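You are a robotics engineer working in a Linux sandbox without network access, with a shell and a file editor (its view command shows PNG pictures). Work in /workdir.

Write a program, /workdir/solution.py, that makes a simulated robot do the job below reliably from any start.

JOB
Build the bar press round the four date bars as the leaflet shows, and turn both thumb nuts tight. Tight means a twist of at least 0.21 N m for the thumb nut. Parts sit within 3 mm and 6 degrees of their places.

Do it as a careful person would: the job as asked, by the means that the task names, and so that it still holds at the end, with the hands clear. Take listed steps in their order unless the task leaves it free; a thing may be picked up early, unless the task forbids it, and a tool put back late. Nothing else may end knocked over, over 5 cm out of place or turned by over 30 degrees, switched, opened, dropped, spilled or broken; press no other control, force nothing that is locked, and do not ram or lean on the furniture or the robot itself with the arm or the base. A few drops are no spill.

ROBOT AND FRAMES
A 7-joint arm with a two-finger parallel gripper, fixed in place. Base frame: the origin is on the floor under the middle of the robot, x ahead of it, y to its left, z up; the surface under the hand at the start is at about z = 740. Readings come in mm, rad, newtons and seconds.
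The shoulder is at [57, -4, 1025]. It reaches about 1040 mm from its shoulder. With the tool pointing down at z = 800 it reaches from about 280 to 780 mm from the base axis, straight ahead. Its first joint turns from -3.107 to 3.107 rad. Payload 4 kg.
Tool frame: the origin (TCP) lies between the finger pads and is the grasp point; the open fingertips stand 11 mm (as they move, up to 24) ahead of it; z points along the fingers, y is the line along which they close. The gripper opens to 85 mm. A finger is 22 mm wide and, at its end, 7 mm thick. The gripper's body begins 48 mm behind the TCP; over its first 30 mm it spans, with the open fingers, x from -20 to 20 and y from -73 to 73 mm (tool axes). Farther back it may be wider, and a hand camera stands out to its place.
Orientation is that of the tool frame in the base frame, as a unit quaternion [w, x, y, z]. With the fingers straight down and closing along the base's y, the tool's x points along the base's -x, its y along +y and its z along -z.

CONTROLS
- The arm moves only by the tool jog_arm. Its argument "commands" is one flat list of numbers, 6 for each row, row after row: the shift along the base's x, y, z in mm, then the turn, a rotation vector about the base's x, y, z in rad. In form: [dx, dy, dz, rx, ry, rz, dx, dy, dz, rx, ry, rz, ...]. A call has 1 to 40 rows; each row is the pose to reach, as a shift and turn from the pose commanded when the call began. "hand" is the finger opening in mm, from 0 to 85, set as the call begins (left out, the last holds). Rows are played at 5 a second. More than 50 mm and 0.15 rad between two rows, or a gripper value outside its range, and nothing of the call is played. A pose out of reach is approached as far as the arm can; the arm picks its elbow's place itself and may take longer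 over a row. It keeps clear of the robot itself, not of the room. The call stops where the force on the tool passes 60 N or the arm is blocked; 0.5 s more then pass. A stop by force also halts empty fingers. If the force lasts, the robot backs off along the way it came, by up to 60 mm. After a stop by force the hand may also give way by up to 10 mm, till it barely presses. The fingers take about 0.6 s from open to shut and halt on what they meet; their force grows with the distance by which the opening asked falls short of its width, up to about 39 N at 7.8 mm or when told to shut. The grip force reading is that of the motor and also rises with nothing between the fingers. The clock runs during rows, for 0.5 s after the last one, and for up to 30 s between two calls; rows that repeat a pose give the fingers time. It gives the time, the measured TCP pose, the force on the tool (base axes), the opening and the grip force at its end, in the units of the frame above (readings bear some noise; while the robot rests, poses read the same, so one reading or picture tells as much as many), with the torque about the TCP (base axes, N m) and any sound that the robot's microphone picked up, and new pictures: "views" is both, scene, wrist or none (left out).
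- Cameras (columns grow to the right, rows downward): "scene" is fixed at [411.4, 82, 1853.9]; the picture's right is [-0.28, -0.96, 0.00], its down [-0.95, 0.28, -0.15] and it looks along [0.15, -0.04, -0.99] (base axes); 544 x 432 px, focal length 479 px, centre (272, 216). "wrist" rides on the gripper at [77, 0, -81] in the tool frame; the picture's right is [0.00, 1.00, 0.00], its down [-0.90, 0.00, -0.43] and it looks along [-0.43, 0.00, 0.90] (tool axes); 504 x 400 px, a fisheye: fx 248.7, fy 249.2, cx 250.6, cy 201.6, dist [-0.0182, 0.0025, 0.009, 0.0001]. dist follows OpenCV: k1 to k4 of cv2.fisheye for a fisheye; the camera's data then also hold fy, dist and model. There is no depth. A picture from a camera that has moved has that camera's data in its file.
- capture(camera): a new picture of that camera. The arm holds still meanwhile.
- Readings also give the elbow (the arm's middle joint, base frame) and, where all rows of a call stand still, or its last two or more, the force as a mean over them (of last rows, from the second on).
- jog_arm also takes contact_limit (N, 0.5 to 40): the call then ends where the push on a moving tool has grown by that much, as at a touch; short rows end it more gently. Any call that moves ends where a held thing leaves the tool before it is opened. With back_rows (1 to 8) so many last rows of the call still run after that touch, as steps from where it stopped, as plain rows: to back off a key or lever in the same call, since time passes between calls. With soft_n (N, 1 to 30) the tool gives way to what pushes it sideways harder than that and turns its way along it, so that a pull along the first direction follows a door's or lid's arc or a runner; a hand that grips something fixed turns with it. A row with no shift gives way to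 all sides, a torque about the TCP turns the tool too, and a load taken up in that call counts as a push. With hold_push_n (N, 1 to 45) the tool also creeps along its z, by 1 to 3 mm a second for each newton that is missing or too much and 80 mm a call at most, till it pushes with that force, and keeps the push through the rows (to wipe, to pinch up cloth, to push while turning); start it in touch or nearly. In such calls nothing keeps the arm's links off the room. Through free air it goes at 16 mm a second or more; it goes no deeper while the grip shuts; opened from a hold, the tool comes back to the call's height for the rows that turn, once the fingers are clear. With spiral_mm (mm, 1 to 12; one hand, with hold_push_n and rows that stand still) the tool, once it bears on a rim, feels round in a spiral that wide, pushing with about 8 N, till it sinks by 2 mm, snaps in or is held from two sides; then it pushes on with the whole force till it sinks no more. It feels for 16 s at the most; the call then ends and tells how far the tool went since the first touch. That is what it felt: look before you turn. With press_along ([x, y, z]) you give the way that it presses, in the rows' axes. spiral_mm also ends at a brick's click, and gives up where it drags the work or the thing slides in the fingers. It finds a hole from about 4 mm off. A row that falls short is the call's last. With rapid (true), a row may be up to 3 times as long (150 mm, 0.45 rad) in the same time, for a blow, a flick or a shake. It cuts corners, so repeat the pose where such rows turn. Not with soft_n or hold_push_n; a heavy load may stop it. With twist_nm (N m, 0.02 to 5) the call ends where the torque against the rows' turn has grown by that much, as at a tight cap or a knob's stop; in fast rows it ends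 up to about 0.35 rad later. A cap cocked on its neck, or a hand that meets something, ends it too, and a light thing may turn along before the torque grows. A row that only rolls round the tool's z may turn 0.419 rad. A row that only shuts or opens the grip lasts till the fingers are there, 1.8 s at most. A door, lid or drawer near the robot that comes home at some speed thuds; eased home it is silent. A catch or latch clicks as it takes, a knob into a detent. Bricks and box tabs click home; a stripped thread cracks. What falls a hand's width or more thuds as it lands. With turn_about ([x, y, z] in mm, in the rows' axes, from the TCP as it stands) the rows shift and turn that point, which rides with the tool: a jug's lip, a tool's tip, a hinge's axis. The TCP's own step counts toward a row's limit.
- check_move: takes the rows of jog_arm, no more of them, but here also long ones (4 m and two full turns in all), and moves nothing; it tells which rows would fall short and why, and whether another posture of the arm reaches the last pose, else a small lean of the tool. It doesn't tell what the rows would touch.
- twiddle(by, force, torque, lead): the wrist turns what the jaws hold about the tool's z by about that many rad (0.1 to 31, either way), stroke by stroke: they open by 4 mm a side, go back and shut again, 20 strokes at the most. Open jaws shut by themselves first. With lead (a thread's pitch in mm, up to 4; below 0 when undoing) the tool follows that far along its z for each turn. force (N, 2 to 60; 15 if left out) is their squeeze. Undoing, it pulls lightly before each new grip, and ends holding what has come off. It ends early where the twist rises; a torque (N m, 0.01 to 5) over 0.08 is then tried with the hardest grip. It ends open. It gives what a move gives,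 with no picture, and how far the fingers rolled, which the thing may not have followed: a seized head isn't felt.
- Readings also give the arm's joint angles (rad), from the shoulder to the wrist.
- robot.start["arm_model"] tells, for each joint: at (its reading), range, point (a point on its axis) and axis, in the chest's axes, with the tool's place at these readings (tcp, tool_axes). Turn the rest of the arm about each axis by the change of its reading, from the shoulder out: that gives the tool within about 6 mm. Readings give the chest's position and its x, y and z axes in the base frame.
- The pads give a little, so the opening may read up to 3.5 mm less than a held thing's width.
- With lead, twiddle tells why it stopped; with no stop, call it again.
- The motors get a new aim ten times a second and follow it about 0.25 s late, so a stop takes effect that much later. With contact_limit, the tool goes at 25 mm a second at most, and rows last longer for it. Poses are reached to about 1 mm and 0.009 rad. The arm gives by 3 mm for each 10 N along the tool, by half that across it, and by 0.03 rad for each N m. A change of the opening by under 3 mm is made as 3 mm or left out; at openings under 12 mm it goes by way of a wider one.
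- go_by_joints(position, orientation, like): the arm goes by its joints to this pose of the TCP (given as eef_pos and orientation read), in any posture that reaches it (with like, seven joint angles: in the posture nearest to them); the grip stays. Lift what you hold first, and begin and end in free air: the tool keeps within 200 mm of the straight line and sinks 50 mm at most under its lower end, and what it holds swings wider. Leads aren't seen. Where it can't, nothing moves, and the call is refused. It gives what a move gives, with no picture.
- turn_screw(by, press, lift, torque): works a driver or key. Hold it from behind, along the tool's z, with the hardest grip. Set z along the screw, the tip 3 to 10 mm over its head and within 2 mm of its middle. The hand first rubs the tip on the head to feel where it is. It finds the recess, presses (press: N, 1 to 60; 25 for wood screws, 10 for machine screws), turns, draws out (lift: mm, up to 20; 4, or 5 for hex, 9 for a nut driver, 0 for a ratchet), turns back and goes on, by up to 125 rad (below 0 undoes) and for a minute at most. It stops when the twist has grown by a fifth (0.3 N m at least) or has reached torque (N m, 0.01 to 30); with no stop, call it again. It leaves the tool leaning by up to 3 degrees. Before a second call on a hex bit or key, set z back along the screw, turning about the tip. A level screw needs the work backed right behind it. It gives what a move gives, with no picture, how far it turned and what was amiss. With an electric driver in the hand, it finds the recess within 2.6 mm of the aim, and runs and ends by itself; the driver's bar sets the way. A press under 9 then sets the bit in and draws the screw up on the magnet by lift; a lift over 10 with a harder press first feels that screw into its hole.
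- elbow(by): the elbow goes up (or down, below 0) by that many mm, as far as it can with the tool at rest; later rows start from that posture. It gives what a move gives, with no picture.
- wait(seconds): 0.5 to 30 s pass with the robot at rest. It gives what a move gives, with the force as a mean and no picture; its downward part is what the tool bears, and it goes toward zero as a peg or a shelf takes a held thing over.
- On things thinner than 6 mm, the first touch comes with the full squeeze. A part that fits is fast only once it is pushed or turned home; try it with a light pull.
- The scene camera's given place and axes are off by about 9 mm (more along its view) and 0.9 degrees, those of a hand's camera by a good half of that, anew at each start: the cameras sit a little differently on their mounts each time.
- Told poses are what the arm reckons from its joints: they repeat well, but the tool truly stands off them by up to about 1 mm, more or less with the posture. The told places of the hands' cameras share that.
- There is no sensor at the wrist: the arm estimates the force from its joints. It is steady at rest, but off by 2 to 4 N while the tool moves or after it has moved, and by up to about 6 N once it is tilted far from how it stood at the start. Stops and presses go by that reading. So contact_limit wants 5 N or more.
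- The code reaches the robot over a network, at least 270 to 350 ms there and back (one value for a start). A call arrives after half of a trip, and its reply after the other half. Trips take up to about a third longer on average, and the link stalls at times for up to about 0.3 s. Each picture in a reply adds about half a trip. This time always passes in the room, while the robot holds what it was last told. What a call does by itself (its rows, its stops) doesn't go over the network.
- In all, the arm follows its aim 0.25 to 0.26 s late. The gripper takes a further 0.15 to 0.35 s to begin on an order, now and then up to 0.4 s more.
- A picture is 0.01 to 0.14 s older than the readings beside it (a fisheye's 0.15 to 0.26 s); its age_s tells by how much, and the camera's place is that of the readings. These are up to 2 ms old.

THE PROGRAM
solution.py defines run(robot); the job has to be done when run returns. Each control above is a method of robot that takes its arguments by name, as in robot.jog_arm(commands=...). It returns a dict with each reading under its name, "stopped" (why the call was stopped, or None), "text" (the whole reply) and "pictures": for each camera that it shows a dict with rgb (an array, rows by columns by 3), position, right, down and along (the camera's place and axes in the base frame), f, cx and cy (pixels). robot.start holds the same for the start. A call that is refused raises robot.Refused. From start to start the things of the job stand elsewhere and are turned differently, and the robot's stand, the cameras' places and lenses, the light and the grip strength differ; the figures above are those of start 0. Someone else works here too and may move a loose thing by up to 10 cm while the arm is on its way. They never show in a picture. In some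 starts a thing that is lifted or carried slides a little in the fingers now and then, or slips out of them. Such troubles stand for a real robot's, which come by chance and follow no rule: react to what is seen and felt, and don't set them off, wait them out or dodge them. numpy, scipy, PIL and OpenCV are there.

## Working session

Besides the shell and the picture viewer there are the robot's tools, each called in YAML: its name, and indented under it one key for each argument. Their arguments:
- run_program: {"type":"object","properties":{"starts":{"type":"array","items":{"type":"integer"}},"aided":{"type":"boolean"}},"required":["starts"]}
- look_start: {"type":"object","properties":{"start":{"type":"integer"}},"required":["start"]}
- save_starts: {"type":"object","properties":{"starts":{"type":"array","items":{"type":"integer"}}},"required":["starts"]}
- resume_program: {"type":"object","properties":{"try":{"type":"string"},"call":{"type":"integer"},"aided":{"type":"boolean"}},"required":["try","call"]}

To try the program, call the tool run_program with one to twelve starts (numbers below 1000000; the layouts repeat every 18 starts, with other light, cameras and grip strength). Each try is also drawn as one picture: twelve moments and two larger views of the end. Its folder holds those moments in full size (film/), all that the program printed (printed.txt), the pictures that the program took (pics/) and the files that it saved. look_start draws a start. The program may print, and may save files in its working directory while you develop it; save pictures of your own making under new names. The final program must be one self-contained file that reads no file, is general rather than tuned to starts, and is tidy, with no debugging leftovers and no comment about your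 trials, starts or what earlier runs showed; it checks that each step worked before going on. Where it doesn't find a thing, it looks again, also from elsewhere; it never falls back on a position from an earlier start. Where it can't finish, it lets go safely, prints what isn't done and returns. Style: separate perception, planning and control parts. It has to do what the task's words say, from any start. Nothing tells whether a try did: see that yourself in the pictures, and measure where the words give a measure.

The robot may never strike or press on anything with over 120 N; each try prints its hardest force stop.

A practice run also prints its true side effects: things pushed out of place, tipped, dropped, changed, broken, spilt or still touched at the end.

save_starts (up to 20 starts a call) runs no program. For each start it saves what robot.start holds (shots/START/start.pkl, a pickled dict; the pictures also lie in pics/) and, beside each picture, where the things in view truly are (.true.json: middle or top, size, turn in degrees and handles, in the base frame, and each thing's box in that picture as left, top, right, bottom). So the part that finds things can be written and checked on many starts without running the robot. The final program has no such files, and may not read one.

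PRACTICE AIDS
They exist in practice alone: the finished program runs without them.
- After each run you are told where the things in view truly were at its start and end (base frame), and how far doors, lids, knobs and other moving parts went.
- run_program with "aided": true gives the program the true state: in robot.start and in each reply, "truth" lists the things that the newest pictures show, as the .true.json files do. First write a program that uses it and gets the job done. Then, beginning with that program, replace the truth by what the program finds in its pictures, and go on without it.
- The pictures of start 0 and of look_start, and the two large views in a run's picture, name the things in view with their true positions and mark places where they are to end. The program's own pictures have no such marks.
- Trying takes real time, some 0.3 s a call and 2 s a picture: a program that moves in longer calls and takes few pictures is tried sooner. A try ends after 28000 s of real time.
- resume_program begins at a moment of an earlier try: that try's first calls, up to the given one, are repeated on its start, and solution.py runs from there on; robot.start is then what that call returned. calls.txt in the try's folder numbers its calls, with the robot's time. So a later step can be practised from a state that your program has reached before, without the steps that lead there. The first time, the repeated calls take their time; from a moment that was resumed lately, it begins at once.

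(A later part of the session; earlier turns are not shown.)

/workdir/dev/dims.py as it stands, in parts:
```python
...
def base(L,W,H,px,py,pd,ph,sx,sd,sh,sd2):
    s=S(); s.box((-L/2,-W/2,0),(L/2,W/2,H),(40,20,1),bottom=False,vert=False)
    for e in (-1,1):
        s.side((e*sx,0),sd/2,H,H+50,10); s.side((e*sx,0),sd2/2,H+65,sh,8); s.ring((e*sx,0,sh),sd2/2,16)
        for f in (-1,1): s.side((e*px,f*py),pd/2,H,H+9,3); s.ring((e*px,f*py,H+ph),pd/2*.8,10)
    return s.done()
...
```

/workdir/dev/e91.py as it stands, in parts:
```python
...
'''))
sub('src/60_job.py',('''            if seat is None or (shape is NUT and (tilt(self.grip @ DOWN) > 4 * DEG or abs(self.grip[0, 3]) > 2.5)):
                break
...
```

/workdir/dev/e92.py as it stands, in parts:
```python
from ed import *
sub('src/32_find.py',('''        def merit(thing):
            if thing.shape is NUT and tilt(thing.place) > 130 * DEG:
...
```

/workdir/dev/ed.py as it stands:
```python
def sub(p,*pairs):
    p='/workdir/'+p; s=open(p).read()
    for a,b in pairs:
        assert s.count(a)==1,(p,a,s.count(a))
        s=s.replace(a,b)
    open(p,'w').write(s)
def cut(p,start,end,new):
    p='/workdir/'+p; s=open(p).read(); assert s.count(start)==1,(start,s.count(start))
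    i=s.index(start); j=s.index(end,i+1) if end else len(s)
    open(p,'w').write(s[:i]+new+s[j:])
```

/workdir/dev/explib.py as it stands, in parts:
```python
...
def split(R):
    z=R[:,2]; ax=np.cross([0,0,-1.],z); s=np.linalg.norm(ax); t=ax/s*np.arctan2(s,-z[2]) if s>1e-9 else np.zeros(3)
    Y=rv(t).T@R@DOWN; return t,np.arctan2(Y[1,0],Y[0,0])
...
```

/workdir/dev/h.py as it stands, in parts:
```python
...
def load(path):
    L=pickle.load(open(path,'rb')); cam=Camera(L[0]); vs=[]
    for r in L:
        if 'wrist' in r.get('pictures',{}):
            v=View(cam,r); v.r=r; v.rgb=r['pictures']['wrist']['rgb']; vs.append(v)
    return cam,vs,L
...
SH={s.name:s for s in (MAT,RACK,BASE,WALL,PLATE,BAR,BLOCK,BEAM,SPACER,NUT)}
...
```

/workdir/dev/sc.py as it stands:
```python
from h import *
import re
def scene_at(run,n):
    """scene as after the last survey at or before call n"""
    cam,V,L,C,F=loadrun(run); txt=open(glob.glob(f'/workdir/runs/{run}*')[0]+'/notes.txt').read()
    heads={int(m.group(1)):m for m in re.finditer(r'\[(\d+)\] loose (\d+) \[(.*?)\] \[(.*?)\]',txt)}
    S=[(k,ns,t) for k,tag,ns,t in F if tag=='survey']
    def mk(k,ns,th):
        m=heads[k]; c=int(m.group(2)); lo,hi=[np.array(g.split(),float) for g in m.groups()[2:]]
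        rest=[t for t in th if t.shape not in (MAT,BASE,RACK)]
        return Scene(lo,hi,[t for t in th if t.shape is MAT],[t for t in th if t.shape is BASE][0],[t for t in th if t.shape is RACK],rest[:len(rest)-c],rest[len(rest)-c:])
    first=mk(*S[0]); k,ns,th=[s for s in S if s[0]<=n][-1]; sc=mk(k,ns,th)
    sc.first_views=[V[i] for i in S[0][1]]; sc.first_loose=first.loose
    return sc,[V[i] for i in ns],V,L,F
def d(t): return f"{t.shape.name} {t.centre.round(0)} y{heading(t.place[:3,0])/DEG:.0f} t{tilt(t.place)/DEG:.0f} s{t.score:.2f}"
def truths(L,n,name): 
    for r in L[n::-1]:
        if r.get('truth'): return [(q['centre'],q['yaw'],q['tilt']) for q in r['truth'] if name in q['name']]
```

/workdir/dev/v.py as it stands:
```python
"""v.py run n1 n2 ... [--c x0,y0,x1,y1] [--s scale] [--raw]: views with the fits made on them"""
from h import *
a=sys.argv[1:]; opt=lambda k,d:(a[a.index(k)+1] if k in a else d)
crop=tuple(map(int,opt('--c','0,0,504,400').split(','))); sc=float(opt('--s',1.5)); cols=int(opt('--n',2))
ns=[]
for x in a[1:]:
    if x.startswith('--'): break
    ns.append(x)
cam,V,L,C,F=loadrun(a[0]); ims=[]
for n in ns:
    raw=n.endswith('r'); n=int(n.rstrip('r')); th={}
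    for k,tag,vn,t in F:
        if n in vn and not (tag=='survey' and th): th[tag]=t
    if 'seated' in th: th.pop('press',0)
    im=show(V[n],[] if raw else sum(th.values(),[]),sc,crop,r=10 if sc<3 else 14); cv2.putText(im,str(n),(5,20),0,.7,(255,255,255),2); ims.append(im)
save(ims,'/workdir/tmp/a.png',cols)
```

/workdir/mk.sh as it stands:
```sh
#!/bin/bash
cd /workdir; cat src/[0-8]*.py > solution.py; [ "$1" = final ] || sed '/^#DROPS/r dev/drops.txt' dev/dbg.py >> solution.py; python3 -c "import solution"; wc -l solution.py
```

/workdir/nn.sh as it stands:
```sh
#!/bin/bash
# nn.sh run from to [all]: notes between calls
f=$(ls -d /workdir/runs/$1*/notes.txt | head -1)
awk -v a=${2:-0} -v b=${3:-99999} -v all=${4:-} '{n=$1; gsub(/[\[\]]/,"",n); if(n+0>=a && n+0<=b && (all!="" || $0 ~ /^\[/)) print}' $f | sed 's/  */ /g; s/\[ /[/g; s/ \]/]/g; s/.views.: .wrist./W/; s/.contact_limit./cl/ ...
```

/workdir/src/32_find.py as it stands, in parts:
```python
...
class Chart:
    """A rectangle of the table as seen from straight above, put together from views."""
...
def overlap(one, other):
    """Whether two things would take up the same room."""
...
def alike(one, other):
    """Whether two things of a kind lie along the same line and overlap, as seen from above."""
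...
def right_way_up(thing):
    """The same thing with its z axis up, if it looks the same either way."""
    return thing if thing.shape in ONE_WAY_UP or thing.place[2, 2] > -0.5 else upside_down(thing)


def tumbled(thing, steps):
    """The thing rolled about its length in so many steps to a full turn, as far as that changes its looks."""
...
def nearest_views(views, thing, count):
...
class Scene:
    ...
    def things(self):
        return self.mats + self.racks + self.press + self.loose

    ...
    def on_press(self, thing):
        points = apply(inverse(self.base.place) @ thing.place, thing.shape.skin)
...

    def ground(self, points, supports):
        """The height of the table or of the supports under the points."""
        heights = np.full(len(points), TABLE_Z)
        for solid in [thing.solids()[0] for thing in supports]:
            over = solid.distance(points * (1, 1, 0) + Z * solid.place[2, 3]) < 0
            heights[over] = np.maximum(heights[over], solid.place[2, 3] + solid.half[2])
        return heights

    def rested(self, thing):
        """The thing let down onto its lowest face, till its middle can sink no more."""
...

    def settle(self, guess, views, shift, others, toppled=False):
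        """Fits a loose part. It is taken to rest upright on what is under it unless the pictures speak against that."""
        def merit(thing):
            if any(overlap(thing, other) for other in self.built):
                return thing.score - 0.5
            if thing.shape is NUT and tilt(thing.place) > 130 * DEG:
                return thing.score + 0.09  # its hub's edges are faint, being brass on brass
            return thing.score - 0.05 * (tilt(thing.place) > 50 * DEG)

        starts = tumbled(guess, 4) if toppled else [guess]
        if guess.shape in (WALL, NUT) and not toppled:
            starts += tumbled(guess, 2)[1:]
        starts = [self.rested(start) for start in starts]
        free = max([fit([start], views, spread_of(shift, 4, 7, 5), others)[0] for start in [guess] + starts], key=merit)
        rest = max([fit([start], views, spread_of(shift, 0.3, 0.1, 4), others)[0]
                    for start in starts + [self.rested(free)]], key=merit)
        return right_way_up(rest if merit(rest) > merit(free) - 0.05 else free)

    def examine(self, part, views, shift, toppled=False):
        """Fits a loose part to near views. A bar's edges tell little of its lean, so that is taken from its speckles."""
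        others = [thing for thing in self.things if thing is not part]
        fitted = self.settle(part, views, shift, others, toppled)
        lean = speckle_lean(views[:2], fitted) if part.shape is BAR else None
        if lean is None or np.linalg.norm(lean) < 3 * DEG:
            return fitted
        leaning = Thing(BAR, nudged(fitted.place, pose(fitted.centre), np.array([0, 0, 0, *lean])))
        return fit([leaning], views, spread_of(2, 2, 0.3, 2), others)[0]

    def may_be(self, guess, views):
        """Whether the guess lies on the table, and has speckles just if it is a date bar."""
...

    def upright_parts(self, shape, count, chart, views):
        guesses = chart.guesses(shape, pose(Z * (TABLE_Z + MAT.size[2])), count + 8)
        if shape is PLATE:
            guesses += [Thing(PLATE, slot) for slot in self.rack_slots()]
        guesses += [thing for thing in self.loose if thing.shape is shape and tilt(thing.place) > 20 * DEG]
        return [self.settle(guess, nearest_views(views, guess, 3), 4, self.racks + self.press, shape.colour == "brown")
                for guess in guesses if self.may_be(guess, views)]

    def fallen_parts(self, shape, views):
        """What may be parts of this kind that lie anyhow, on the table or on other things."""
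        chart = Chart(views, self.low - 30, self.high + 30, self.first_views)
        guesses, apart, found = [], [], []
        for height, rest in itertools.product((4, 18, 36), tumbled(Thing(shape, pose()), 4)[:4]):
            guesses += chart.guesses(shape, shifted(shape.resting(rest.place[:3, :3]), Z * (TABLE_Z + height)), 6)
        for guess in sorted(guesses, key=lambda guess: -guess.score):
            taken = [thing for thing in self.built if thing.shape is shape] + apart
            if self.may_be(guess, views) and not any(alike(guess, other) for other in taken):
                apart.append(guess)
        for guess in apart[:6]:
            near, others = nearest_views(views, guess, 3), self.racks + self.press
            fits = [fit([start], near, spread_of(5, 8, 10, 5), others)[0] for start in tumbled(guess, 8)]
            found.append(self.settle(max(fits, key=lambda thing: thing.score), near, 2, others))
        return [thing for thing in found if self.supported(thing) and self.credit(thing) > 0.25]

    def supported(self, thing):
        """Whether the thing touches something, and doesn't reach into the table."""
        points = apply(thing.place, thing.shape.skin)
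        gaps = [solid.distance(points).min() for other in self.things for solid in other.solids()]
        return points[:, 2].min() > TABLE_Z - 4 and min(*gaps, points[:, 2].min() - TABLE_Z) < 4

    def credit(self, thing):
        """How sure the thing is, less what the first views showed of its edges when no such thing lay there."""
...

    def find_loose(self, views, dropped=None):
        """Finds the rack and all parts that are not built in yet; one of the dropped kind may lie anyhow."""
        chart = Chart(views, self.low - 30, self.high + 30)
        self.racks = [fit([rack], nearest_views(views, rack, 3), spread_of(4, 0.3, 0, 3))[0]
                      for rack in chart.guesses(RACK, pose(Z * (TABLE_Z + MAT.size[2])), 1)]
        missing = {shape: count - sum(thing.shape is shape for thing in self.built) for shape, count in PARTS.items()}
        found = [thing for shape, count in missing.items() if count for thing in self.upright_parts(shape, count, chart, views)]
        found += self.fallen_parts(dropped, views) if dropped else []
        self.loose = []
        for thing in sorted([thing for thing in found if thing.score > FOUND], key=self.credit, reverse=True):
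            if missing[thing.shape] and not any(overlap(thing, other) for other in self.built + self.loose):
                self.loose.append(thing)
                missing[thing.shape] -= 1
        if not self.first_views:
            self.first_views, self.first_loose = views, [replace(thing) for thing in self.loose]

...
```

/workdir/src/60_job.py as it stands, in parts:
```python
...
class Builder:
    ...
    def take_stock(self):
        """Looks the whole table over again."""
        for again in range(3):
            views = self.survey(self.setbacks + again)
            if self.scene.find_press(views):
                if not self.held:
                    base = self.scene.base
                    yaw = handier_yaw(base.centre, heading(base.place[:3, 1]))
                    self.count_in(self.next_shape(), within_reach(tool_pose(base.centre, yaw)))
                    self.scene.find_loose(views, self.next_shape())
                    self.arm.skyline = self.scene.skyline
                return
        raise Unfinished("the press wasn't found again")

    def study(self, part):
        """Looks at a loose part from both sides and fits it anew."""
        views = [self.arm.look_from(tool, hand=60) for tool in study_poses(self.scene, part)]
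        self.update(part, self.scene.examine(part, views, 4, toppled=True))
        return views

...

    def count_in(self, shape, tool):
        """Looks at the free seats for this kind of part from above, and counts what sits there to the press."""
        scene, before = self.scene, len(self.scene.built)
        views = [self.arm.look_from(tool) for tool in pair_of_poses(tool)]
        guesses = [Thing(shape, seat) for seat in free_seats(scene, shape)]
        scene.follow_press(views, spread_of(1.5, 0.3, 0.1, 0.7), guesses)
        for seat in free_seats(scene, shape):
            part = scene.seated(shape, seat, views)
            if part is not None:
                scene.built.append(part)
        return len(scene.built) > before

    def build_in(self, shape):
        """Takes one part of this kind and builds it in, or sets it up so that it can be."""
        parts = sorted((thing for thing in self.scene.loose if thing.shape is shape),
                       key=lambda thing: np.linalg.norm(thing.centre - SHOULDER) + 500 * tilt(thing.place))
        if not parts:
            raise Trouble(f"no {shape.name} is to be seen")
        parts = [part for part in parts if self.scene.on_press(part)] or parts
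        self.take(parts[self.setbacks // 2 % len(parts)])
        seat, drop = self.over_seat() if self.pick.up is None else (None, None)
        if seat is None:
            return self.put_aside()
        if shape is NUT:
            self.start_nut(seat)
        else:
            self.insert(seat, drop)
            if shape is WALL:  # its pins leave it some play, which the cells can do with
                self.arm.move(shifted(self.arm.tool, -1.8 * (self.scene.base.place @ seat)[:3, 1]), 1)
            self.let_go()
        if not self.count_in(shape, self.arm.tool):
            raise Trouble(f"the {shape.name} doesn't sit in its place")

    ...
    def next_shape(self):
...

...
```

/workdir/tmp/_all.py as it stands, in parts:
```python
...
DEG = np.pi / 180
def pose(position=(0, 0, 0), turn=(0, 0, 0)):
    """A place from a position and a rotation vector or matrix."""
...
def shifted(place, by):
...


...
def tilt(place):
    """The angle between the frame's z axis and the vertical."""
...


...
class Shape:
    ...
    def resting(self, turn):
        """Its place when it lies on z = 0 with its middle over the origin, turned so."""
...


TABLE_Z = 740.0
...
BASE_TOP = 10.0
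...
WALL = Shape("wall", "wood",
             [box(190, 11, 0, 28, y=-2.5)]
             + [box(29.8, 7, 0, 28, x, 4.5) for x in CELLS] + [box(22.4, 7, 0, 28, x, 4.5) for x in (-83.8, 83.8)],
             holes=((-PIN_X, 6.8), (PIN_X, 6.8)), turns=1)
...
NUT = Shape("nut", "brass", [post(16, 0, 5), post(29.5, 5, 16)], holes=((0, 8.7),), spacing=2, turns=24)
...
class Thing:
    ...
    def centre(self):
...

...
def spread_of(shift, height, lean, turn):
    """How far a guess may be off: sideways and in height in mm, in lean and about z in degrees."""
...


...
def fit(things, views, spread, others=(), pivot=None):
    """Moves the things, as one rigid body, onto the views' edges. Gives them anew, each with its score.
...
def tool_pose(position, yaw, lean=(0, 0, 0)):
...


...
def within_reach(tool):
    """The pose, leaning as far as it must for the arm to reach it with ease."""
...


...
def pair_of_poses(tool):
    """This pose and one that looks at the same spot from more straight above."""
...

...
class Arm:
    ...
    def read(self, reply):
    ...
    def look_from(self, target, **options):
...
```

```bash
cd /workdir/dev; cat > e93.py <<'EOF'
from ed import *
cut('src/32_find.py','    def fallen_parts(self, shape, views):','    def supported(self, thing):','''    def fallen_guesses(self, shape, chart, heights, count):
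        """Up to count likely places of a part that lies anyhow at one of these heights."""
        guesses, apart = [], []
        for height, rest in itertools.product(heights, tumbled(Thing(shape, pose()), 4)[:4]):
            guesses += chart.guesses(shape, shifted(shape.resting(rest.place[:3, :3]), Z * height), 6)
        for guess in sorted(guesses, key=lambda guess: -guess.score):
            taken = [thing for thing in self.built if thing.shape is shape] + apart
            fits_in = not any(overlap(guess, other) for other in self.built if other.top < guess.top + 10)
            if fits_in and self.may_be(guess, chart.views) and not any(alike(guess, other) for other in taken):
                apart.append(guess)
        return apart[:count]

    def fallen_parts(self, shape, views):
        """What may be parts of this kind that lie anyhow, on the table or on other things; the last view is of the press."""
        table = Chart(views[:-2], self.low - 30, self.high + 30, self.first_views)
        press = Chart(views[-1:], self.base.centre[:2] - 150, self.base.centre[:2] + 150, self.first_views)
        tops = {round(thing.top / 3) * 3 for thing in self.built} | {TABLE_Z + BASE_TOP}
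        found = []
        for guess in self.fallen_guesses(shape, table, TABLE_Z + np.array([4, 18, 36]), 5) + self.fallen_guesses(shape, press, tops, 3):
            near, others = nearest_views(views, guess, 3), self.racks + self.press
            fits = [fit([start], near, spread_of(5, 8, 10, 5), others)[0] for start in tumbled(guess, 8)]
            found.append(self.settle(max(fits, key=self.merit), near, 2, others))
        return [thing for thing in found if self.supported(thing) and self.credit(thing) > 0.25]

''')
cut('src/32_find.py','    def settle(self, guess, views, shift, others, toppled=False):','    def examine(','''    def merit(self, thing):
        """The score of a loose part's fit, weighed by how likely it is to lie so."""
        if any(overlap(thing, other) for other in self.built):
            return thing.score - 0.5
        if thing.shape is NUT and tilt(thing.place) > 130 * DEG:
            return thing.score + 0.09  # its hub's edges are faint, being brass on brass
        return thing.score - 0.05 * (tilt(thing.place) > 50 * DEG)

    def settle(self, guess, views, shift, others, toppled=False):
        """Fits a loose part. It is taken to rest upright on what is under it unless the pictures speak against that."""
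        starts = tumbled(guess, 4) if toppled else [guess]
        if guess.shape in (WALL, NUT) and not toppled:
            starts += tumbled(guess, 2)[1:]
        starts = [self.rested(start) for start in starts]
        free = max([fit([start], views, spread_of(shift, 4, 7, 5), others)[0] for start in [guess] + starts], key=self.merit)
        rest = max([fit([start], views, spread_of(shift, 0.3, 0.1, 4), others)[0]
                    for start in starts + [self.rested(free)]], key=self.merit)
        return right_way_up(rest if self.merit(rest) > self.merit(free) - 0.05 else free)

''')
sub('src/32_find.py',('''if thing.shape is shape and tilt(thing.place) > 20 * DEG]''','''if thing.shape is shape and (tilt(thing.place) > 20 * DEG or self.on_press(thing))]'''),
('''    def find_loose(self, views, dropped=None):
        """Finds the rack and all parts that are not built in yet; one of the dropped kind may lie anyhow."""''','''    def find_loose(self, views, dropped=None, press_views=()):
        """Finds the rack and all parts that are not built in yet; one of the dropped kind may lie anyhow."""'''),
('self.fallen_parts(dropped, views) if dropped','self.fallen_parts(dropped, views, press_views) if dropped'),
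('''    def fallen_parts(self, shape, views):
        """What may be parts of this kind that lie anyhow, on the table or on other things; the last view is of the press."""
        table = Chart(views[:-2], ''','''    def fallen_parts(self, shape, views, press_views):
        """What may be parts of this kind that lie anyhow, on the table or on other things."""
        table = Chart(views, '''),('Chart(views[-1:], self.base','Chart(press_views[-1:], self.base'),
('near, others = nearest_views(views, guess, 3), self.racks + self.press\n            fits','near, others = nearest_views(views + press_views, guess, 3), self.racks + self.press\n            fits'))
sub('src/60_job.py',('''                    self.count_in(self.next_shape(), within_reach(tool_pose(base.centre, yaw)))
                    self.scene.find_loose(views, self.next_shape())
''','''                    press_views = self.look_over_press(within_reach(tool_pose(base.centre + 80 * Z, yaw)))
                    self.count_in(self.next_shape(), press_views)
                    self.scene.find_loose(views, self.next_shape(), press_views)
'''),('''    def count_in(self, shape, tool):
        """Looks at the free seats for this kind of part from above, and counts what sits there to the press."""
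        scene, before = self.scene, len(self.scene.built)
        views = [self.arm.look_from(tool) for tool in pair_of_poses(tool)]
''','''    def count_in(self, shape, views):
        """Counts to the press what two views show in the free seats for this kind of part. Tells whether they do."""
        scene, before = self.scene, len(self.scene.built)
'''),('self.count_in(shape, self.arm.tool)','self.count_in(shape, self.look_over_press(self.arm.tool))'),
('''    def study(self, part):''','''    def look_over_press(self, tool):
        return [self.arm.look_from(tool) for tool in pair_of_poses(tool)]

    def study(self, part):'''))
EOF
python3 e93.py; sed -i 's/base.centre + 80 \* Z, yaw/base.centre, yaw/' ../src/60_job.py; cd ..; ./mk.sh; cd dev; cat > t65.py <<'EOF'
from sc import *
import sys
run,name=sys.argv[1:3]
for n in map(int,sys.argv[3:]):
    sc,vs,V,L,F=scene_at(run,n); t=time.time(); sc.loose=[]; sc.find_loose(vs,SH[name],[V[n-1],V[n]])
    print(n,[d(t)+' c%.2f'%sc.credit(t) for t in sc.loose if t.shape is SH[name]],round(time.time()-t))
EOF
python3 t65.py 025_start114 block 346 423 435 528 & python3 t65.py 025_start118 spacer 466 478; wait
```

```text
2205 solution.py
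346 ['block [ 541. -243.  765.] y86 t0 s0.65 c0.63', 'block [493. -52. 752.] y152 t104 s0.65 c0.62', 'block [ 450. -409.  762.] y23 t13 s0.62 c0.62', 'block [532.  16. 800.] y141 t2 s0.57 c0.54'] 136
423 ['block [ 461. -201.  764.] y120 t0 s0.68 c0.60', 'block [493. -52. 752.] y152 t104 s0.62 c0.58', 'block [542.  18. 800.] y136 t1 s0.58 c0.55'] 33
435 ['block [493. -52. 752.] y152 t104 s0.64 c0.61', 'block [ 461. -201.  765.] y120 t0 s0.64 c0.57', 'block [542.  18. 800.] y136 t2 s0.57 c0.54'] 32
528 ['block [501. -81. 756.] y-0 t0 s0.66 c0.60', 'block [543.  21. 800.] y137 t1 s0.57 c0.55', 'block [462. 380. 765.] y60 t0 s0.67 c0.49'] 32bash: 11279 Killed                     python3 t65.py 025_start118 spacer 466 478
```

```bash
cd /workdir/dev; python3 - <<'EOF'
from ed import *
sub('src/32_find.py',('''            fits_in = not any(overlap(guess, other) for other in self.built if other.top < guess.top + 10)
            if fits_in and self.may_be(guess, chart.views) and not any(alike(guess, other) for other in taken):
''','''            if not (any(alike(guess, other) for other in taken) or self.buried(guess)) and self.may_be(guess, chart.views):
'''),('''        if any(overlap(thing, other) for other in self.built):
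            return thing.score - 0.5''','''        if self.buried(thing):
            return thing.score - 0.5'''),('''    def ground(self, points, supports):''','''    def buried(self, thing):
        return any(overlap(thing, other) for other in self.built)

    def ground(self, points, supports):'''))
EOF
cd ..; ./mk.sh; cd dev; free -m | head -2; grep -l "fallen" ../runs/02[1-5]*/notes.txt | while read f; do grep -o "^\[[0-9]*\] fallen [a-z]* [-0-9. ]* y[-0-9.]* t[0-9.]* s[0-9.]* c[0-9.]* | true" $f | awk -v r=$(basename $(dirname $f)) '$6>768 {print r,$0}'; done | head -40
```

```text
2207 solution.py
               total        used        free      shared  buff/cache   available
Mem:            3984         361        3312          13         531        3622
022_start54 [241] fallen plate 612.3 55.0 772.9 y78.4 t35.5 s0.52 c0.48 | true
022_start54 [277] fallen plate 621.5 52.9 770.3 y78.7 t4.1 s0.65 c0.58 | true
022_start58 [189] fallen bar 513.8 -17.4 775.0 y101.4 t24.8 s0.60 c0.54 | true
022_start58 [211] fallen bar 513.7 -17.3 776.6 y100.7 t27.5 s0.68 c0.66 | true
022_start58 [255] fallen bar 514.1 -6.4 780.8 y-79.2 t42.1 s0.62 c0.48 | true
022_start58 [299] fallen bar 510.9 16.5 788.0 y101.2 t16.7 s0.51 c0.45 | true
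022_start58 [326] fallen bar 515.4 -11.1 786.9 y-80.2 t24.4 s0.51 c0.39 | true
022_start58 [357] fallen bar 509.8 11.7 797.9 y100.5 t40.2 s0.53 c0.41 | true
022_start58 [369] fallen bar 508.8 18.0 794.6 y99.7 t17.8 s0.48 c0.42 | true
022_start58 [381] fallen bar 508.6 17.4 803.5 y100.6 t27.9 s0.55 c0.48 | true
022_start58 [409] fallen bar 510.6 13.9 785.8 y99.5 t42.6 s0.55 c0.40 | true
022_start58 [455] fallen bar 515.4 -16.4 794.4 y-81.1 t50.4 s0.56 c0.45 | true
022_start58 [467] fallen bar 510.8 11.5 796.4 y98.6 t34.5 s0.53 c0.47 | true
022_start58 [516] fallen bar 509.9 12.3 799.8 y99.5 t23.7 s0.51 c0.43 | true
022_start58 [528] fallen bar 510.6 11.9 792.6 y-80.5 t31.5 s0.53 c0.43 | true
022_start58 [540] fallen bar 512.1 12.2 789.5 y103.6 t3.7 s0.46 c0.41 | true
022_start58 [584] fallen bar 510.5 12.4 789.2 y99.4 t34.4 s0.56 c0.46 | true
022_start58 [596] fallen bar 513.4 -16.1 781.3 y-80.0 t16.2 s0.48 c0.45 | true
022_start66 [545] fallen bar 542.4 111.3 769.9 y70.9 t93.9 s0.56 c0.48 | true
022_start71 [467] fallen bar 585.4 45.9 771.1 y-43.8 t41.8 s0.53 c0.47 | true
023_start80 [151] fallen plate 654.8 289.7 772.8 y1.2 t0.0 s0.66 c0.54 | true
023_start80 [163] fallen plate 655.0 289.6 772.9 y1.0 t1.7 s0.77 c0.67 | true
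023_start80 [223] fallen plate 655.7 289.8 773.1 y1.3 t0.7 s0.68 c0.55 | true
023_start80 [482] fallen plate 660.0 -31.9 770.2 y-0.8 t50.1 s0.60 c0.53 | true
023_start80 [542] fallen plate 658.6 -69.9 771.0 y179.6 t41.8 s0.62 c0.54 | true
023_start80 [602] fallen plate 659.5 -33.2 768.8 y-0.8 t42.8 s0.61 c0.52 | true
025_start114 [516] fallen block 544.2 21.3 798.8 y137.2 t2.8 s0.58 c0.56 | true
025_start122 [215] fallen plate 608.8 328.0 773.3 y0.4 t0.7 s0.71 c0.45 | true
```

```bash
cd /workdir/dev; python3 t65.py 025_start118 spacer 466; python3 t65.py 022_start54 plate 241 277; python3 t65.py 023_start72 plate 199; python3 t65.py 022_start58 bar 189 211; python3 t65.py 024_start103 plate 129; W=300 ../nn.sh 023_start72 185 199 | grep "settle\|fallen" | cut -c1-200
```

```text
466 ['spacer [ 691. -118.  754.] y0 t0 s0.79 c0.79'] 23
241 ['plate [799. 391. 762.] y90 t10 s0.40 c0.32', 'plate [778.  39. 748.] y78 t4 s0.42 c0.29'] 22
277 ['plate [797. 393. 765.] y91 t16 s0.54 c0.39', 'plate [640.  46. 789.] y79 t103 s0.51 c0.32', 'plate [770.  41. 765.] y-102 t31 s0.42 c0.28'] 20
199 ['plate [658. 319. 763.] y-179 t2 s0.81 c0.88', 'plate [658. 407. 764.] y-180 t0 s0.69 c0.79', 'plate [633. 135. 743.] y167 t90 s0.77 c0.72', 'plate [657. 255. 762.] y180 t91 s0.80 c0.70', 'plate [655.  45. 767.] y78 t5 s0.51 c0.45'] 21
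189 ['bar [456. 419. 758.] y59 t0 s0.81 c0.77', 'bar [445. 348. 758.] y180 t0 s0.78 c0.76', 'bar [445. 292. 758.] y0 t0 s0.77 c0.75', 'bar [514. -15. 785.] y-83 t14 s0.49 c0.41'] 20
211 ['bar [456. 419. 758.] y60 t0 s0.85 c0.80', 'bar [445. 292. 758.] y-180 t0 s0.79 c0.75', 'bar [481. 229. 764.] y135 t9 s0.72 c0.64', 'bar [513. -18. 774.] y98 t66 s0.49 c0.46'] 20
129 ['plate [610. 409. 763.] y-0 t0 s0.70 c0.82', 'plate [590. 365. 770.] y-0 t8 s0.71 c0.52'] 22
[199] settle plate 633.3 135.5 742.5 y167.4 t90.0 s0.75 | true d[0.25 -0.51 0.52] y77 t90
```

```bash
cd /workdir; W=260 ./nn.sh 025_start119 | grep -A400 "DROP plate" | grep "TROUBLE\|plan\|settle\|SEATED\|PUT" | sed 's/ | true//' | cut -c1-130 | tail -42; W=260 ./nn.sh 025_start114 | grep -A400 "DROP spacer" | grep "TROUBLE\|plan\|settle\|SEATED\|PUT" | sed 's/ | true//' | cut -c1-130 | head -14
```

```text
[184] plan cost 7.6 open 22 at [0. 0. 12.5] lean 8.0 tool lean 8.0 4 None 3.0s
[186] settle plate 608.5 507.9 764.4 y-179.8 t0.0 s0.74 d[0.49 -0.14 0.36] y-90 t0
[200] SEATED plate 532.6 177.3 767.2 y-116.5 t0.1 s0.74 off [-0.66 0.35 0.02] d[-0.37 0.33 0.18] y-27 t0
[202] settle plate 607.9 420.1 764.1 y-179.9 t0.0 s0.69 d[-0.15 0.05 0.1] y-90 t0
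[202] plan cost 10.9 open 22 at [0. 0. 16.5] lean 0.0 tool lean 0.0 4 None 10.7s
[204] settle plate 607.9 420.0 764.0 y180.0 t0.0 s0.69 d[-0.08 0.02 0.03] y-90 t0
[218] SEATED plate 564.2 162.1 766.6 y-116.6 t0.1 s0.79 off [-1.04 0.4 -0.11] d[0.21 0.13 -0.45] y-27 t0
[220] settle plate 629.7 443.7 762.5 y4.3 t89.2 s0.76 d[0.67 -0.27 2.52] y-8 t90
[220] plan cost 71.9 open 50 at [-17.58 -1.5 16.] lean 90.0 tool lean 1.0 32.0 [-0. 1. -0.] 0.3s
[222] settle plate 629.0 444.0 760.9 y4.1 t90.0 s0.72 d[-0.03 0.04 0.9] y-8 t90
[228] PUT ASIDE
[236] settle plate 403.2 450.4 742.0 y89.9 t90.0 s0.69 d[-0.84 0.42 0.01] y0 t90
[236] plan cost 14.6 open 22 at [0. 0. 22.05] lean 0.0 tool lean 90.0 4 None 0.0s
[255] SEATED plate 594.9 145.0 766.9 y-116.5 t0.2 s0.76 off [0.51 0.58 0.03] d[-0.09 0.03 -0.05] y153 t180
[257] settle plate 608.7 280.1 746.3 y4.1 t104.0 s0.71 d[-0.31 0.12 0.32] y90 t104
[257] plan cost 99.8 open 40 at [0. 1. 16.] lean 90.0 tool lean 14.0 32.0 [-0. 1. -0.] 0.7s
[259] settle plate 608.6 280.2 746.3 y4.2 t104.0 s0.72 d[-0.36 0.16 0.3] y90 t104
[265] PUT ASIDE
[273] settle plate 403.9 450.7 742.2 y90.1 t90.0 s0.69 d[-0.13 0.66 0.19] y0 t90
[273] plan cost 14.6 open 22 at [0. 0. 22.76] lean 0.0 tool lean 90.0 4 None 0.0s
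[280] PUT ASIDE
[289] settle plate 600.4 234.3 742.8 y154.0 t90.0 s0.70 d[0.38 -0.74 0.79] y64 t90
[294] TROUBLE there was no way to take the plate as it lay
[307] settle plate 629.3 234.7 742.6 y154.4 t90.0 s0.76 d[0.27 -0.28 0.64] y-25 t90
[307] plan cost 70.1 open 44 at [-0. -0.87 16.] lean 90.0 tool lean 0.0 32.0 [-0. 1. 0.] 0.3s
[309] settle plate 629.3 234.9 742.6 y154.3 t90.0 s0.76 d[0.31 -0.07 0.56] y-25 t90
[313] TROUBLE the plate isn't held as it should be (opening 0.0 mm)
[326] settle plate 529.5 2.4 756.0 y0.3 t0.0 s0.67 d[-0.53 -0.59 0.01] y90 t180
[326] plan cost 11.7 open 22 at [22. -0. 12.5] lean 8.0 tool lean 8.0 4 None 2.9s
[328] settle plate 529.5 2.5 755.9 y0.3 t0.0 s0.68 d[-0.5 -0.5 -0.06] y90 t180
[342] SEATED plate 501.4 192.9 766.9 y-116.5 t0.2 s0.73 off [-0.45 0.21 -0.09] d[0.37 -0.15 -0.12] y153 t180
[344] settle plate 628.9 234.1 742.7 y154.5 t90.0 s0.74 d[-0.12 -0.9 0.68] y-76 t90
[344] plan cost 74.1 open 40 at [-0. -0.87 16.] lean 90.0 tool lean 0.0 32.0 [-0. 1. -0.] 0.7s
[347] settle plate 628.9 234.4 742.5 y154.2 t90.0 s0.74 d[-0.06 -0.59 0.52] y-76 t90
[353] PUT ASIDE
[361] settle plate 403.0 450.5 742.1 y90.1 t90.0 s0.69 d[0.04 0.52 0.14] y0 t90
[361] plan cost 14.6 open 22 at [0. 0. 21.93] lean 0.0 tool lean 90.0 4 None 0.0s
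[368] PUT ASIDE
[377] settle plate 529.2 2.3 756.3 y-179.8 t0.0 s0.67 d[0.24 0.3 0.3] y90 t0
[377] plan cost 12.0 open 22 at [-22. 0. 12.5] lean 8.0 tool lean 8.0 4 None 2.0s
[379] settle plate 529.4 2.4 756.2 y-179.9 t0.0 s0.69 d[0.41 0.36 0.21] y90 t0
[394] SEATED plate 626.4 130.5 767.2 y-116.7 t0.1 s0.73 off [-0.18 0.27 -0.03] d[0.42 0.46 0.16] y153 t0
[720] TROUBLE dropped on purpose
[732] settle spacer 602.6 -45.8 756.6 y14.8 t0.0 s0.72 | ?
[737] TROUBLE there was no way to take the spacer as it lay
[750] settle spacer 599.9 -77.9 752.0 y10.9 t42.2 s0.68 | ?
[750] plan cost 9.1 open 40 at [-0.27 -0.27 3.02] lean 7.0 tool lean 35.0 21.999999999967244 [0. 0. 1.] 0.4s
[752] settle spacer 599.7 -77.8 752.0 y12.1 t41.5 s0.66 | ?
[756] PUT ASIDE
[764] settle spacer 538.2 -311.6 754.6 y-0.7 t0.0 s0.77 | ?
[764] plan cost 3.2 open 40 at [0. -0. 2.] lean 0.0 tool lean 0.0 22 None 0.5s
[766] settle spacer 538.0 -311.7 754.8 y-5.0 t0.0 s0.78 | ?
[779] SEATED spacer 426.4 84.1 824.6 y154.4 t0.3 s0.68 off [-0.17 0.82 0.05] | ?
[781] settle spacer 501.4 -80.9 746.3 y121.8 t0.0 s0.70 | ?
[781] plan cost 3.5 open 40 at [0. 0. 4.] lean 0.0 tool lean 0.0 22 None 0.5s
[783] settle spacer 501.3 -81.0 746.3 y122.4 t0.0 s0.67 | ?
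```

```bash
cd /workdir/dev; cat > t66.py <<'EOF'
from sc import *
import sys
run,name=sys.argv[1:3]; shape=SH[name]
for n in map(int,sys.argv[3:]):
    self,views,V,L,F=scene_at(run,n); pv=[V[n-1],V[n]]
    print(n,'old',[d(t)+str(self.buried(t)) for t in self.loose if t.shape is shape],'built',[d(t) for t in self.built if t.shape is shape],truths(L,n,name),sep='\n ')
    table = Chart(views, self.low - 30, self.high + 30, self.first_views)
    press = Chart(pv[-1:], self.base.centre[:2] - 150, self.base.centre[:2] + 150, self.first_views)
    tops = {round(thing.top / 3) * 3 for thing in self.built} | {TABLE_Z + BASE_TOP}
    for guess in self.fallen_guesses(shape, table, TABLE_Z + np.array([4, 18, 36]), 5) + self.fallen_guesses(shape, press, tops, 3):
        near, others = nearest_views(views + pv, guess, 3), self.racks + self.press
        fits = [fit([start], near, spread_of(5, 8, 10, 5), others)[0] for start in tumbled(guess, 8)]
        r=self.settle(max(fits, key=self.merit), near, 2, others)
        print('  ',d(guess),'->',d(r),self.supported(r),round(self.credit(r),2))
EOF
python3 t66.py 022_start54 plate 241 277; python3 v.py 022_start54 241 277 raw
```

```text
241
 old
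 ['plate [561. 166. 784.] y-107 t90 s0.62False', 'plate [664.  65. 753.] y161 t90 s0.53False', 'plate [612.  55. 773.] y78 t35 s0.52False']
 built
 ['plate [621.  53. 767.] y-102 t0 s0.74', 'plate [655.  45. 768.] y-102 t0 s0.75']
 [([621.0, 52.0, 770.0], -12.0, 4), ([272.0, 129.0, 2.0], 170.0, 90), ([655.0, 44.0, 771.0], -11.0, 3), ([664.0, 63.0, 753.0], -117.0, 90), ([561.0, 165.0, 784.0], -60.0, 90)]
   plate [852. 175. 792.] y78 t0 s0.57 -> plate [853. 174. 793.] y90 t38 s0.51 False 0.39
   plate [846. -90. 792.] y88 t0 s0.57 -> plate [848. -85. 807.] y93 t7 s0.39 False 0.35
   plate [836. 158. 792.] y91 t0 s0.55 -> plate [845. 159. 780.] y91 t18 s0.36 False 0.3
   plate [602.  54. 774.] y98 t0 s0.54 -> plate [608.  56. 790.] y79 t101 s0.39 True 0.25
   plate [859.  13. 774.] y98 t0 s0.52 -> plate [872.  20. 757.] y92 t50 s0.38 False 0.28
   plate [703.  69. 796.] y169 t0 s0.67 -> plate [700.  59. 774.] y169 t91 s0.39 True 0.44
   plate [691.  18. 796.] y163 t0 s0.66 -> plate [690.   9. 767.] y168 t0 s0.29 True 0.33
   plate [739.  34. 796.] y75 t0 s0.63 -> plate [739.  47. 790.] y79 t57 s0.33 True 0.31
277
 old
 ['plate [561. 166. 784.] y-23 t90 s0.55False', 'plate [664.  65. 752.] y161 t90 s0.49False', 'plate [593.  77. 747.] y79 t74 s0.51False']
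 built
 ['plate [621.  53. 767.] y-102 t0 s0.74', 'plate [655.  45. 767.] y-102 t0 s0.75']
 [([621.0, 52.0, 770.0], -12.0, 4), ([272.0, 129.0, 2.0], 170.0, 90), ([655.0, 44.0, 771.0], -11.0, 3), ([664.0, 63.0, 753.0], -117.0, 90), ([561.0, 165.0, 784.0], -60.0, 90)]
   plate [834. 169. 792.] y88 t0 s0.59 -> plate [843. 170. 781.] y91 t21 s0.33 False 0.24
   plate [634.  55. 792.] y81 t0 s0.56 -> plate [640.  46. 789.] y79 t103 s0.51 True 0.32
   plate [846. 178. 760.] y91 t0 s0.54 -> plate [861. 183. 763.] y94 t25 s0.58 False 0.38
   plate [772.  52. 792.] y78 t0 s0.53 -> plate [770.  41. 765.] y-102 t31 s0.42 True 0.28
   plate [858.  25. 774.] y75 t0 s0.53 -> plate [861.  29. 761.] y86 t9 s0.28 True 0.19
   plate [691.  18. 796.] y163 t0 s0.66 -> plate [692.  16. 767.] y166 t7 s0.28 True 0.32
   plate [703.  69. 796.] y169 t0 s0.65 -> plate [703.  72. 755.] y168 t7 s0.39 True 0.41
   plate [796.  55. 796.] y81 t0 s0.63 -> plate [793.  46. 810.] y83 t13 s0.12 False 0.07Traceback (most recent call last):
  File "/workdir/dev/v.py", line 11, in <module>
    raw=n.endswith('r'); n=int(n.rstrip('r')); th={}
                           ~~~^^^^^^^^^^^^^^^
ValueError: invalid literal for int() with base 10: 'raw'
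```

View /workdir/tmp/a.png

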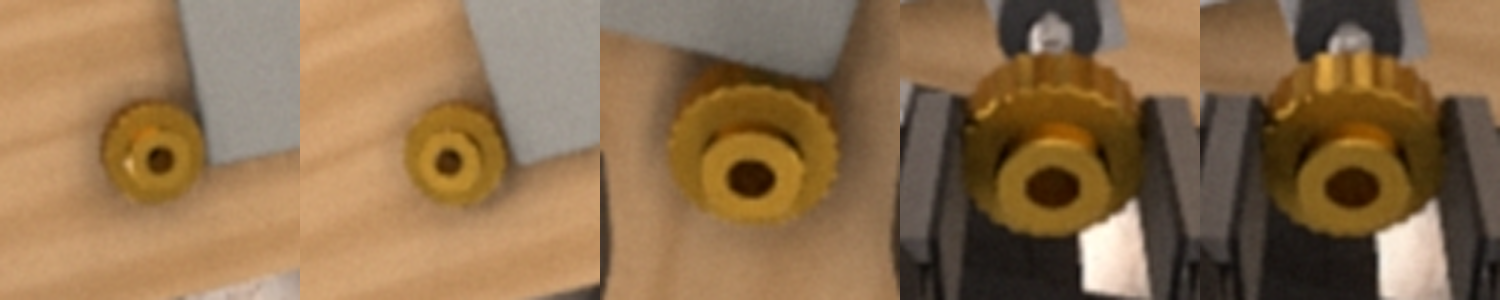

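```bash
cd /workdir/dev; python3 - <<'EOF'
from ed import *
sub('src/32_find.py',('''            if not (any(alike(guess, other) for other in taken) or self.buried(guess)) and self.may_be(guess, chart.views):
                apart.append(guess)
        return apart[:count]
''','''            if len(apart) < count and self.may_be(guess, chart.views) and self.supported(guess, 10):
                apart += [] if self.buried(guess) or any(alike(guess, other) for other in taken) else [guess]
        return apart
'''),('''    def supported(self, thing):
        """Whether the thing touches something, and doesn't reach into the table."""''','''    def supported(self, thing, slack=4):
        """Whether the thing touches something, and doesn't reach into the table."""'''),
('points[:, 2].min() > TABLE_Z - 4 and min(*gaps, points[:, 2].min() - TABLE_Z) < 4','points[:, 2].min() > TABLE_Z - slack and min(*gaps, points[:, 2].min() - TABLE_Z) < slack'),('press, tops, 3)','press, tops, 4)'))
EOF
cd ..; ./mk.sh; cd dev; cat > t67.py <<'EOF'
import pickle,glob,re,numpy as np,sys
out=[]
for d in sorted(glob.glob('/workdir/runs/02[1235]_*')):
    try: txt=open(d+'/notes.txt').read()
    except: continue
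    if 'DROP' not in txt: continue
    L=pickle.load(open(d+'/log.pkl','rb')); T=[r.get('truth') or [] for r in L]; del L
    seen=[]
    for m in re.finditer(r'\[(\d+)\] loose .*\n\[\d+\] ===== (\w+)',txt):
        n=int(m.group(1)); name=m.group(2).replace('beam','bridge')
        tr=[q for t in T[max(0,n-9):n+1][::-1] for q in t]
        b=[q for q in tr if 'press base' in q['name']]
        if not b: continue
        b=b[0]; a=np.radians(b['yaw']); R=np.array([[np.cos(a),np.sin(a)],[-np.sin(a),np.cos(a)]])
        for q in tr:
            if name in q['name'] and 'board' not in q['name'] and 'rack' not in q['name']:
                p=R@(np.array(q['centre'][:2])-b['centre'][:2]); z=q['centre'][2]
                zz={'wall':765,'plate':767,'bar':761,'block':788,'bridge':812,'spacer':825,'nut':841}[name]
                if abs(p[0])<125 and abs(p[1])<62 and (abs(z-zz)>4 or 8<q['tilt']<172) and not any(np.linalg.norm(np.subtract(q['centre'],s))<8 for s in seen):
                    seen.append(q['centre']); out.append((d.split('/')[-1],n,m.group(2),q['centre'],q['tilt']))
pickle.dump(out,open('/workdir/tmp/onpress.pkl','wb'))
for o in out: print(*o)
EOF
timeout 500 python3 t67.py
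```

```text
2207 solution.py
022_start54 123 plate [663.0, 63.0, 753.0] 90
022_start58 189 bar [514.0, -16.0, 777.0] 27
022_start58 240 bar [511.0, 1.0, 790.0] 26
022_start58 299 bar [509.0, 19.0, 804.0] 26
022_start59 135 plate [643.0, -2.0, 770.0] 87
023_start72 124 plate [674.0, 30.0, 753.0] 90
023_start72 366 plate [587.0, 52.0, 782.0] 159
023_start77 76 plate [582.0, 15.0, 753.0] 90
023_start79 76 plate [521.0, 108.0, 769.0] 90
023_start86 97 plate [646.0, 84.0, 753.0] 90
023_start87 79 plate [551.0, 61.0, 753.0] 90
025_start114 346 block [532.0, 16.0, 800.0] 0
025_start114 423 block [542.0, 19.0, 800.0] 0
025_start122 257 plate [634.0, 82.0, 753.0] 90
```

```bash
cd /workdir/dev; cat > t68.py <<'EOF'
from sc import *
import pickle,gc
for run,n,name,c,t in pickle.load(open('/workdir/tmp/onpress.pkl','rb')):
    sc,vs,V,L,F=scene_at(run,n); f=lambda: [d(t)+' c%.2f'%sc.credit(t) for t in sc.loose if t.shape is SH[name] and np.linalg.norm(t.centre-c)<10]
    old=f(); sc.loose=[]; sc.find_loose(vs,SH[name],[V[n-1],V[n]])
    print(run,n,c,t,'old',old,'new',f(),flush=True); del sc,vs,V,L,F; gc.collect()
EOF
timeout 570 python3 t68.py
```

```text
022_start54 123 [663.0, 63.0, 753.0] 90 old ['plate [663.  64. 753.] y162 t90 s0.61 c-0.01'] new []
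022_start58 189 [514.0, -16.0, 777.0] 27 old [] new ['bar [514. -15. 785.] y-83 t14 s0.49 c0.41']
022_start58 240 [511.0, 1.0, 790.0] 26 old [] new []
022_start58 299 [509.0, 19.0, 804.0] 26 old [] new []
022_start59 135 [643.0, -2.0, 770.0] 87 old ['plate [644.  -1. 771.] y90 t93 s0.72 c-0.02'] new ['plate [644.  -1. 771.] y90 t93 s0.62 c0.61']
023_start72 124 [674.0, 30.0, 753.0] 90 old ['plate [674.  30. 752.] y6 t90 s0.60 c-0.02'] new ['plate [674.  30. 752.] y6 t90 s0.61 c0.57']
023_start72 366 [587.0, 52.0, 782.0] 159 old [] new []
023_start77 76 [582.0, 15.0, 753.0] 90 old ['plate [583.  16. 753.] y19 t90 s0.56 c-0.03'] new ['plate [584.  15. 752.] y18 t90 s0.56 c0.52']
023_start79 76 [521.0, 108.0, 769.0] 90 old ['plate [521. 109. 769.] y15 t92 s0.65 c-0.02'] new ['plate [521. 109. 768.] y15 t90 s0.68 c0.63']
023_start86 97 [646.0, 84.0, 753.0] 90 old ['plate [647.  84. 753.] y15 t90 s0.59 c-0.01'] new ['plate [646.  84. 752.] y15 t90 s0.58 c0.54']
023_start87 79 [551.0, 61.0, 753.0] 90 old ['plate [551.  62. 753.] y13 t90 s0.72 c-0.06'] new ['plate [551.  61. 753.] y14 t90 s0.71 c0.67']
025_start114 346 [532.0, 16.0, 800.0] 0 old [] new ['block [532.  16. 800.] y141 t2 s0.57 c0.54']
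025_start114 423 [542.0, 19.0, 800.0] 0 old ['block [543.  19. 800.] y136 t2 s0.61 c-0.00'] new ['block [542.  18. 800.] y136 t1 s0.58 c0.55']
025_start122 257 [634.0, 82.0, 753.0] 90 old ['plate [634.  82. 753.] y145 t90 s0.65 c-0.01'] new ['plate [634.  82. 752.] y145 t90 s0.63 c0.58']
```

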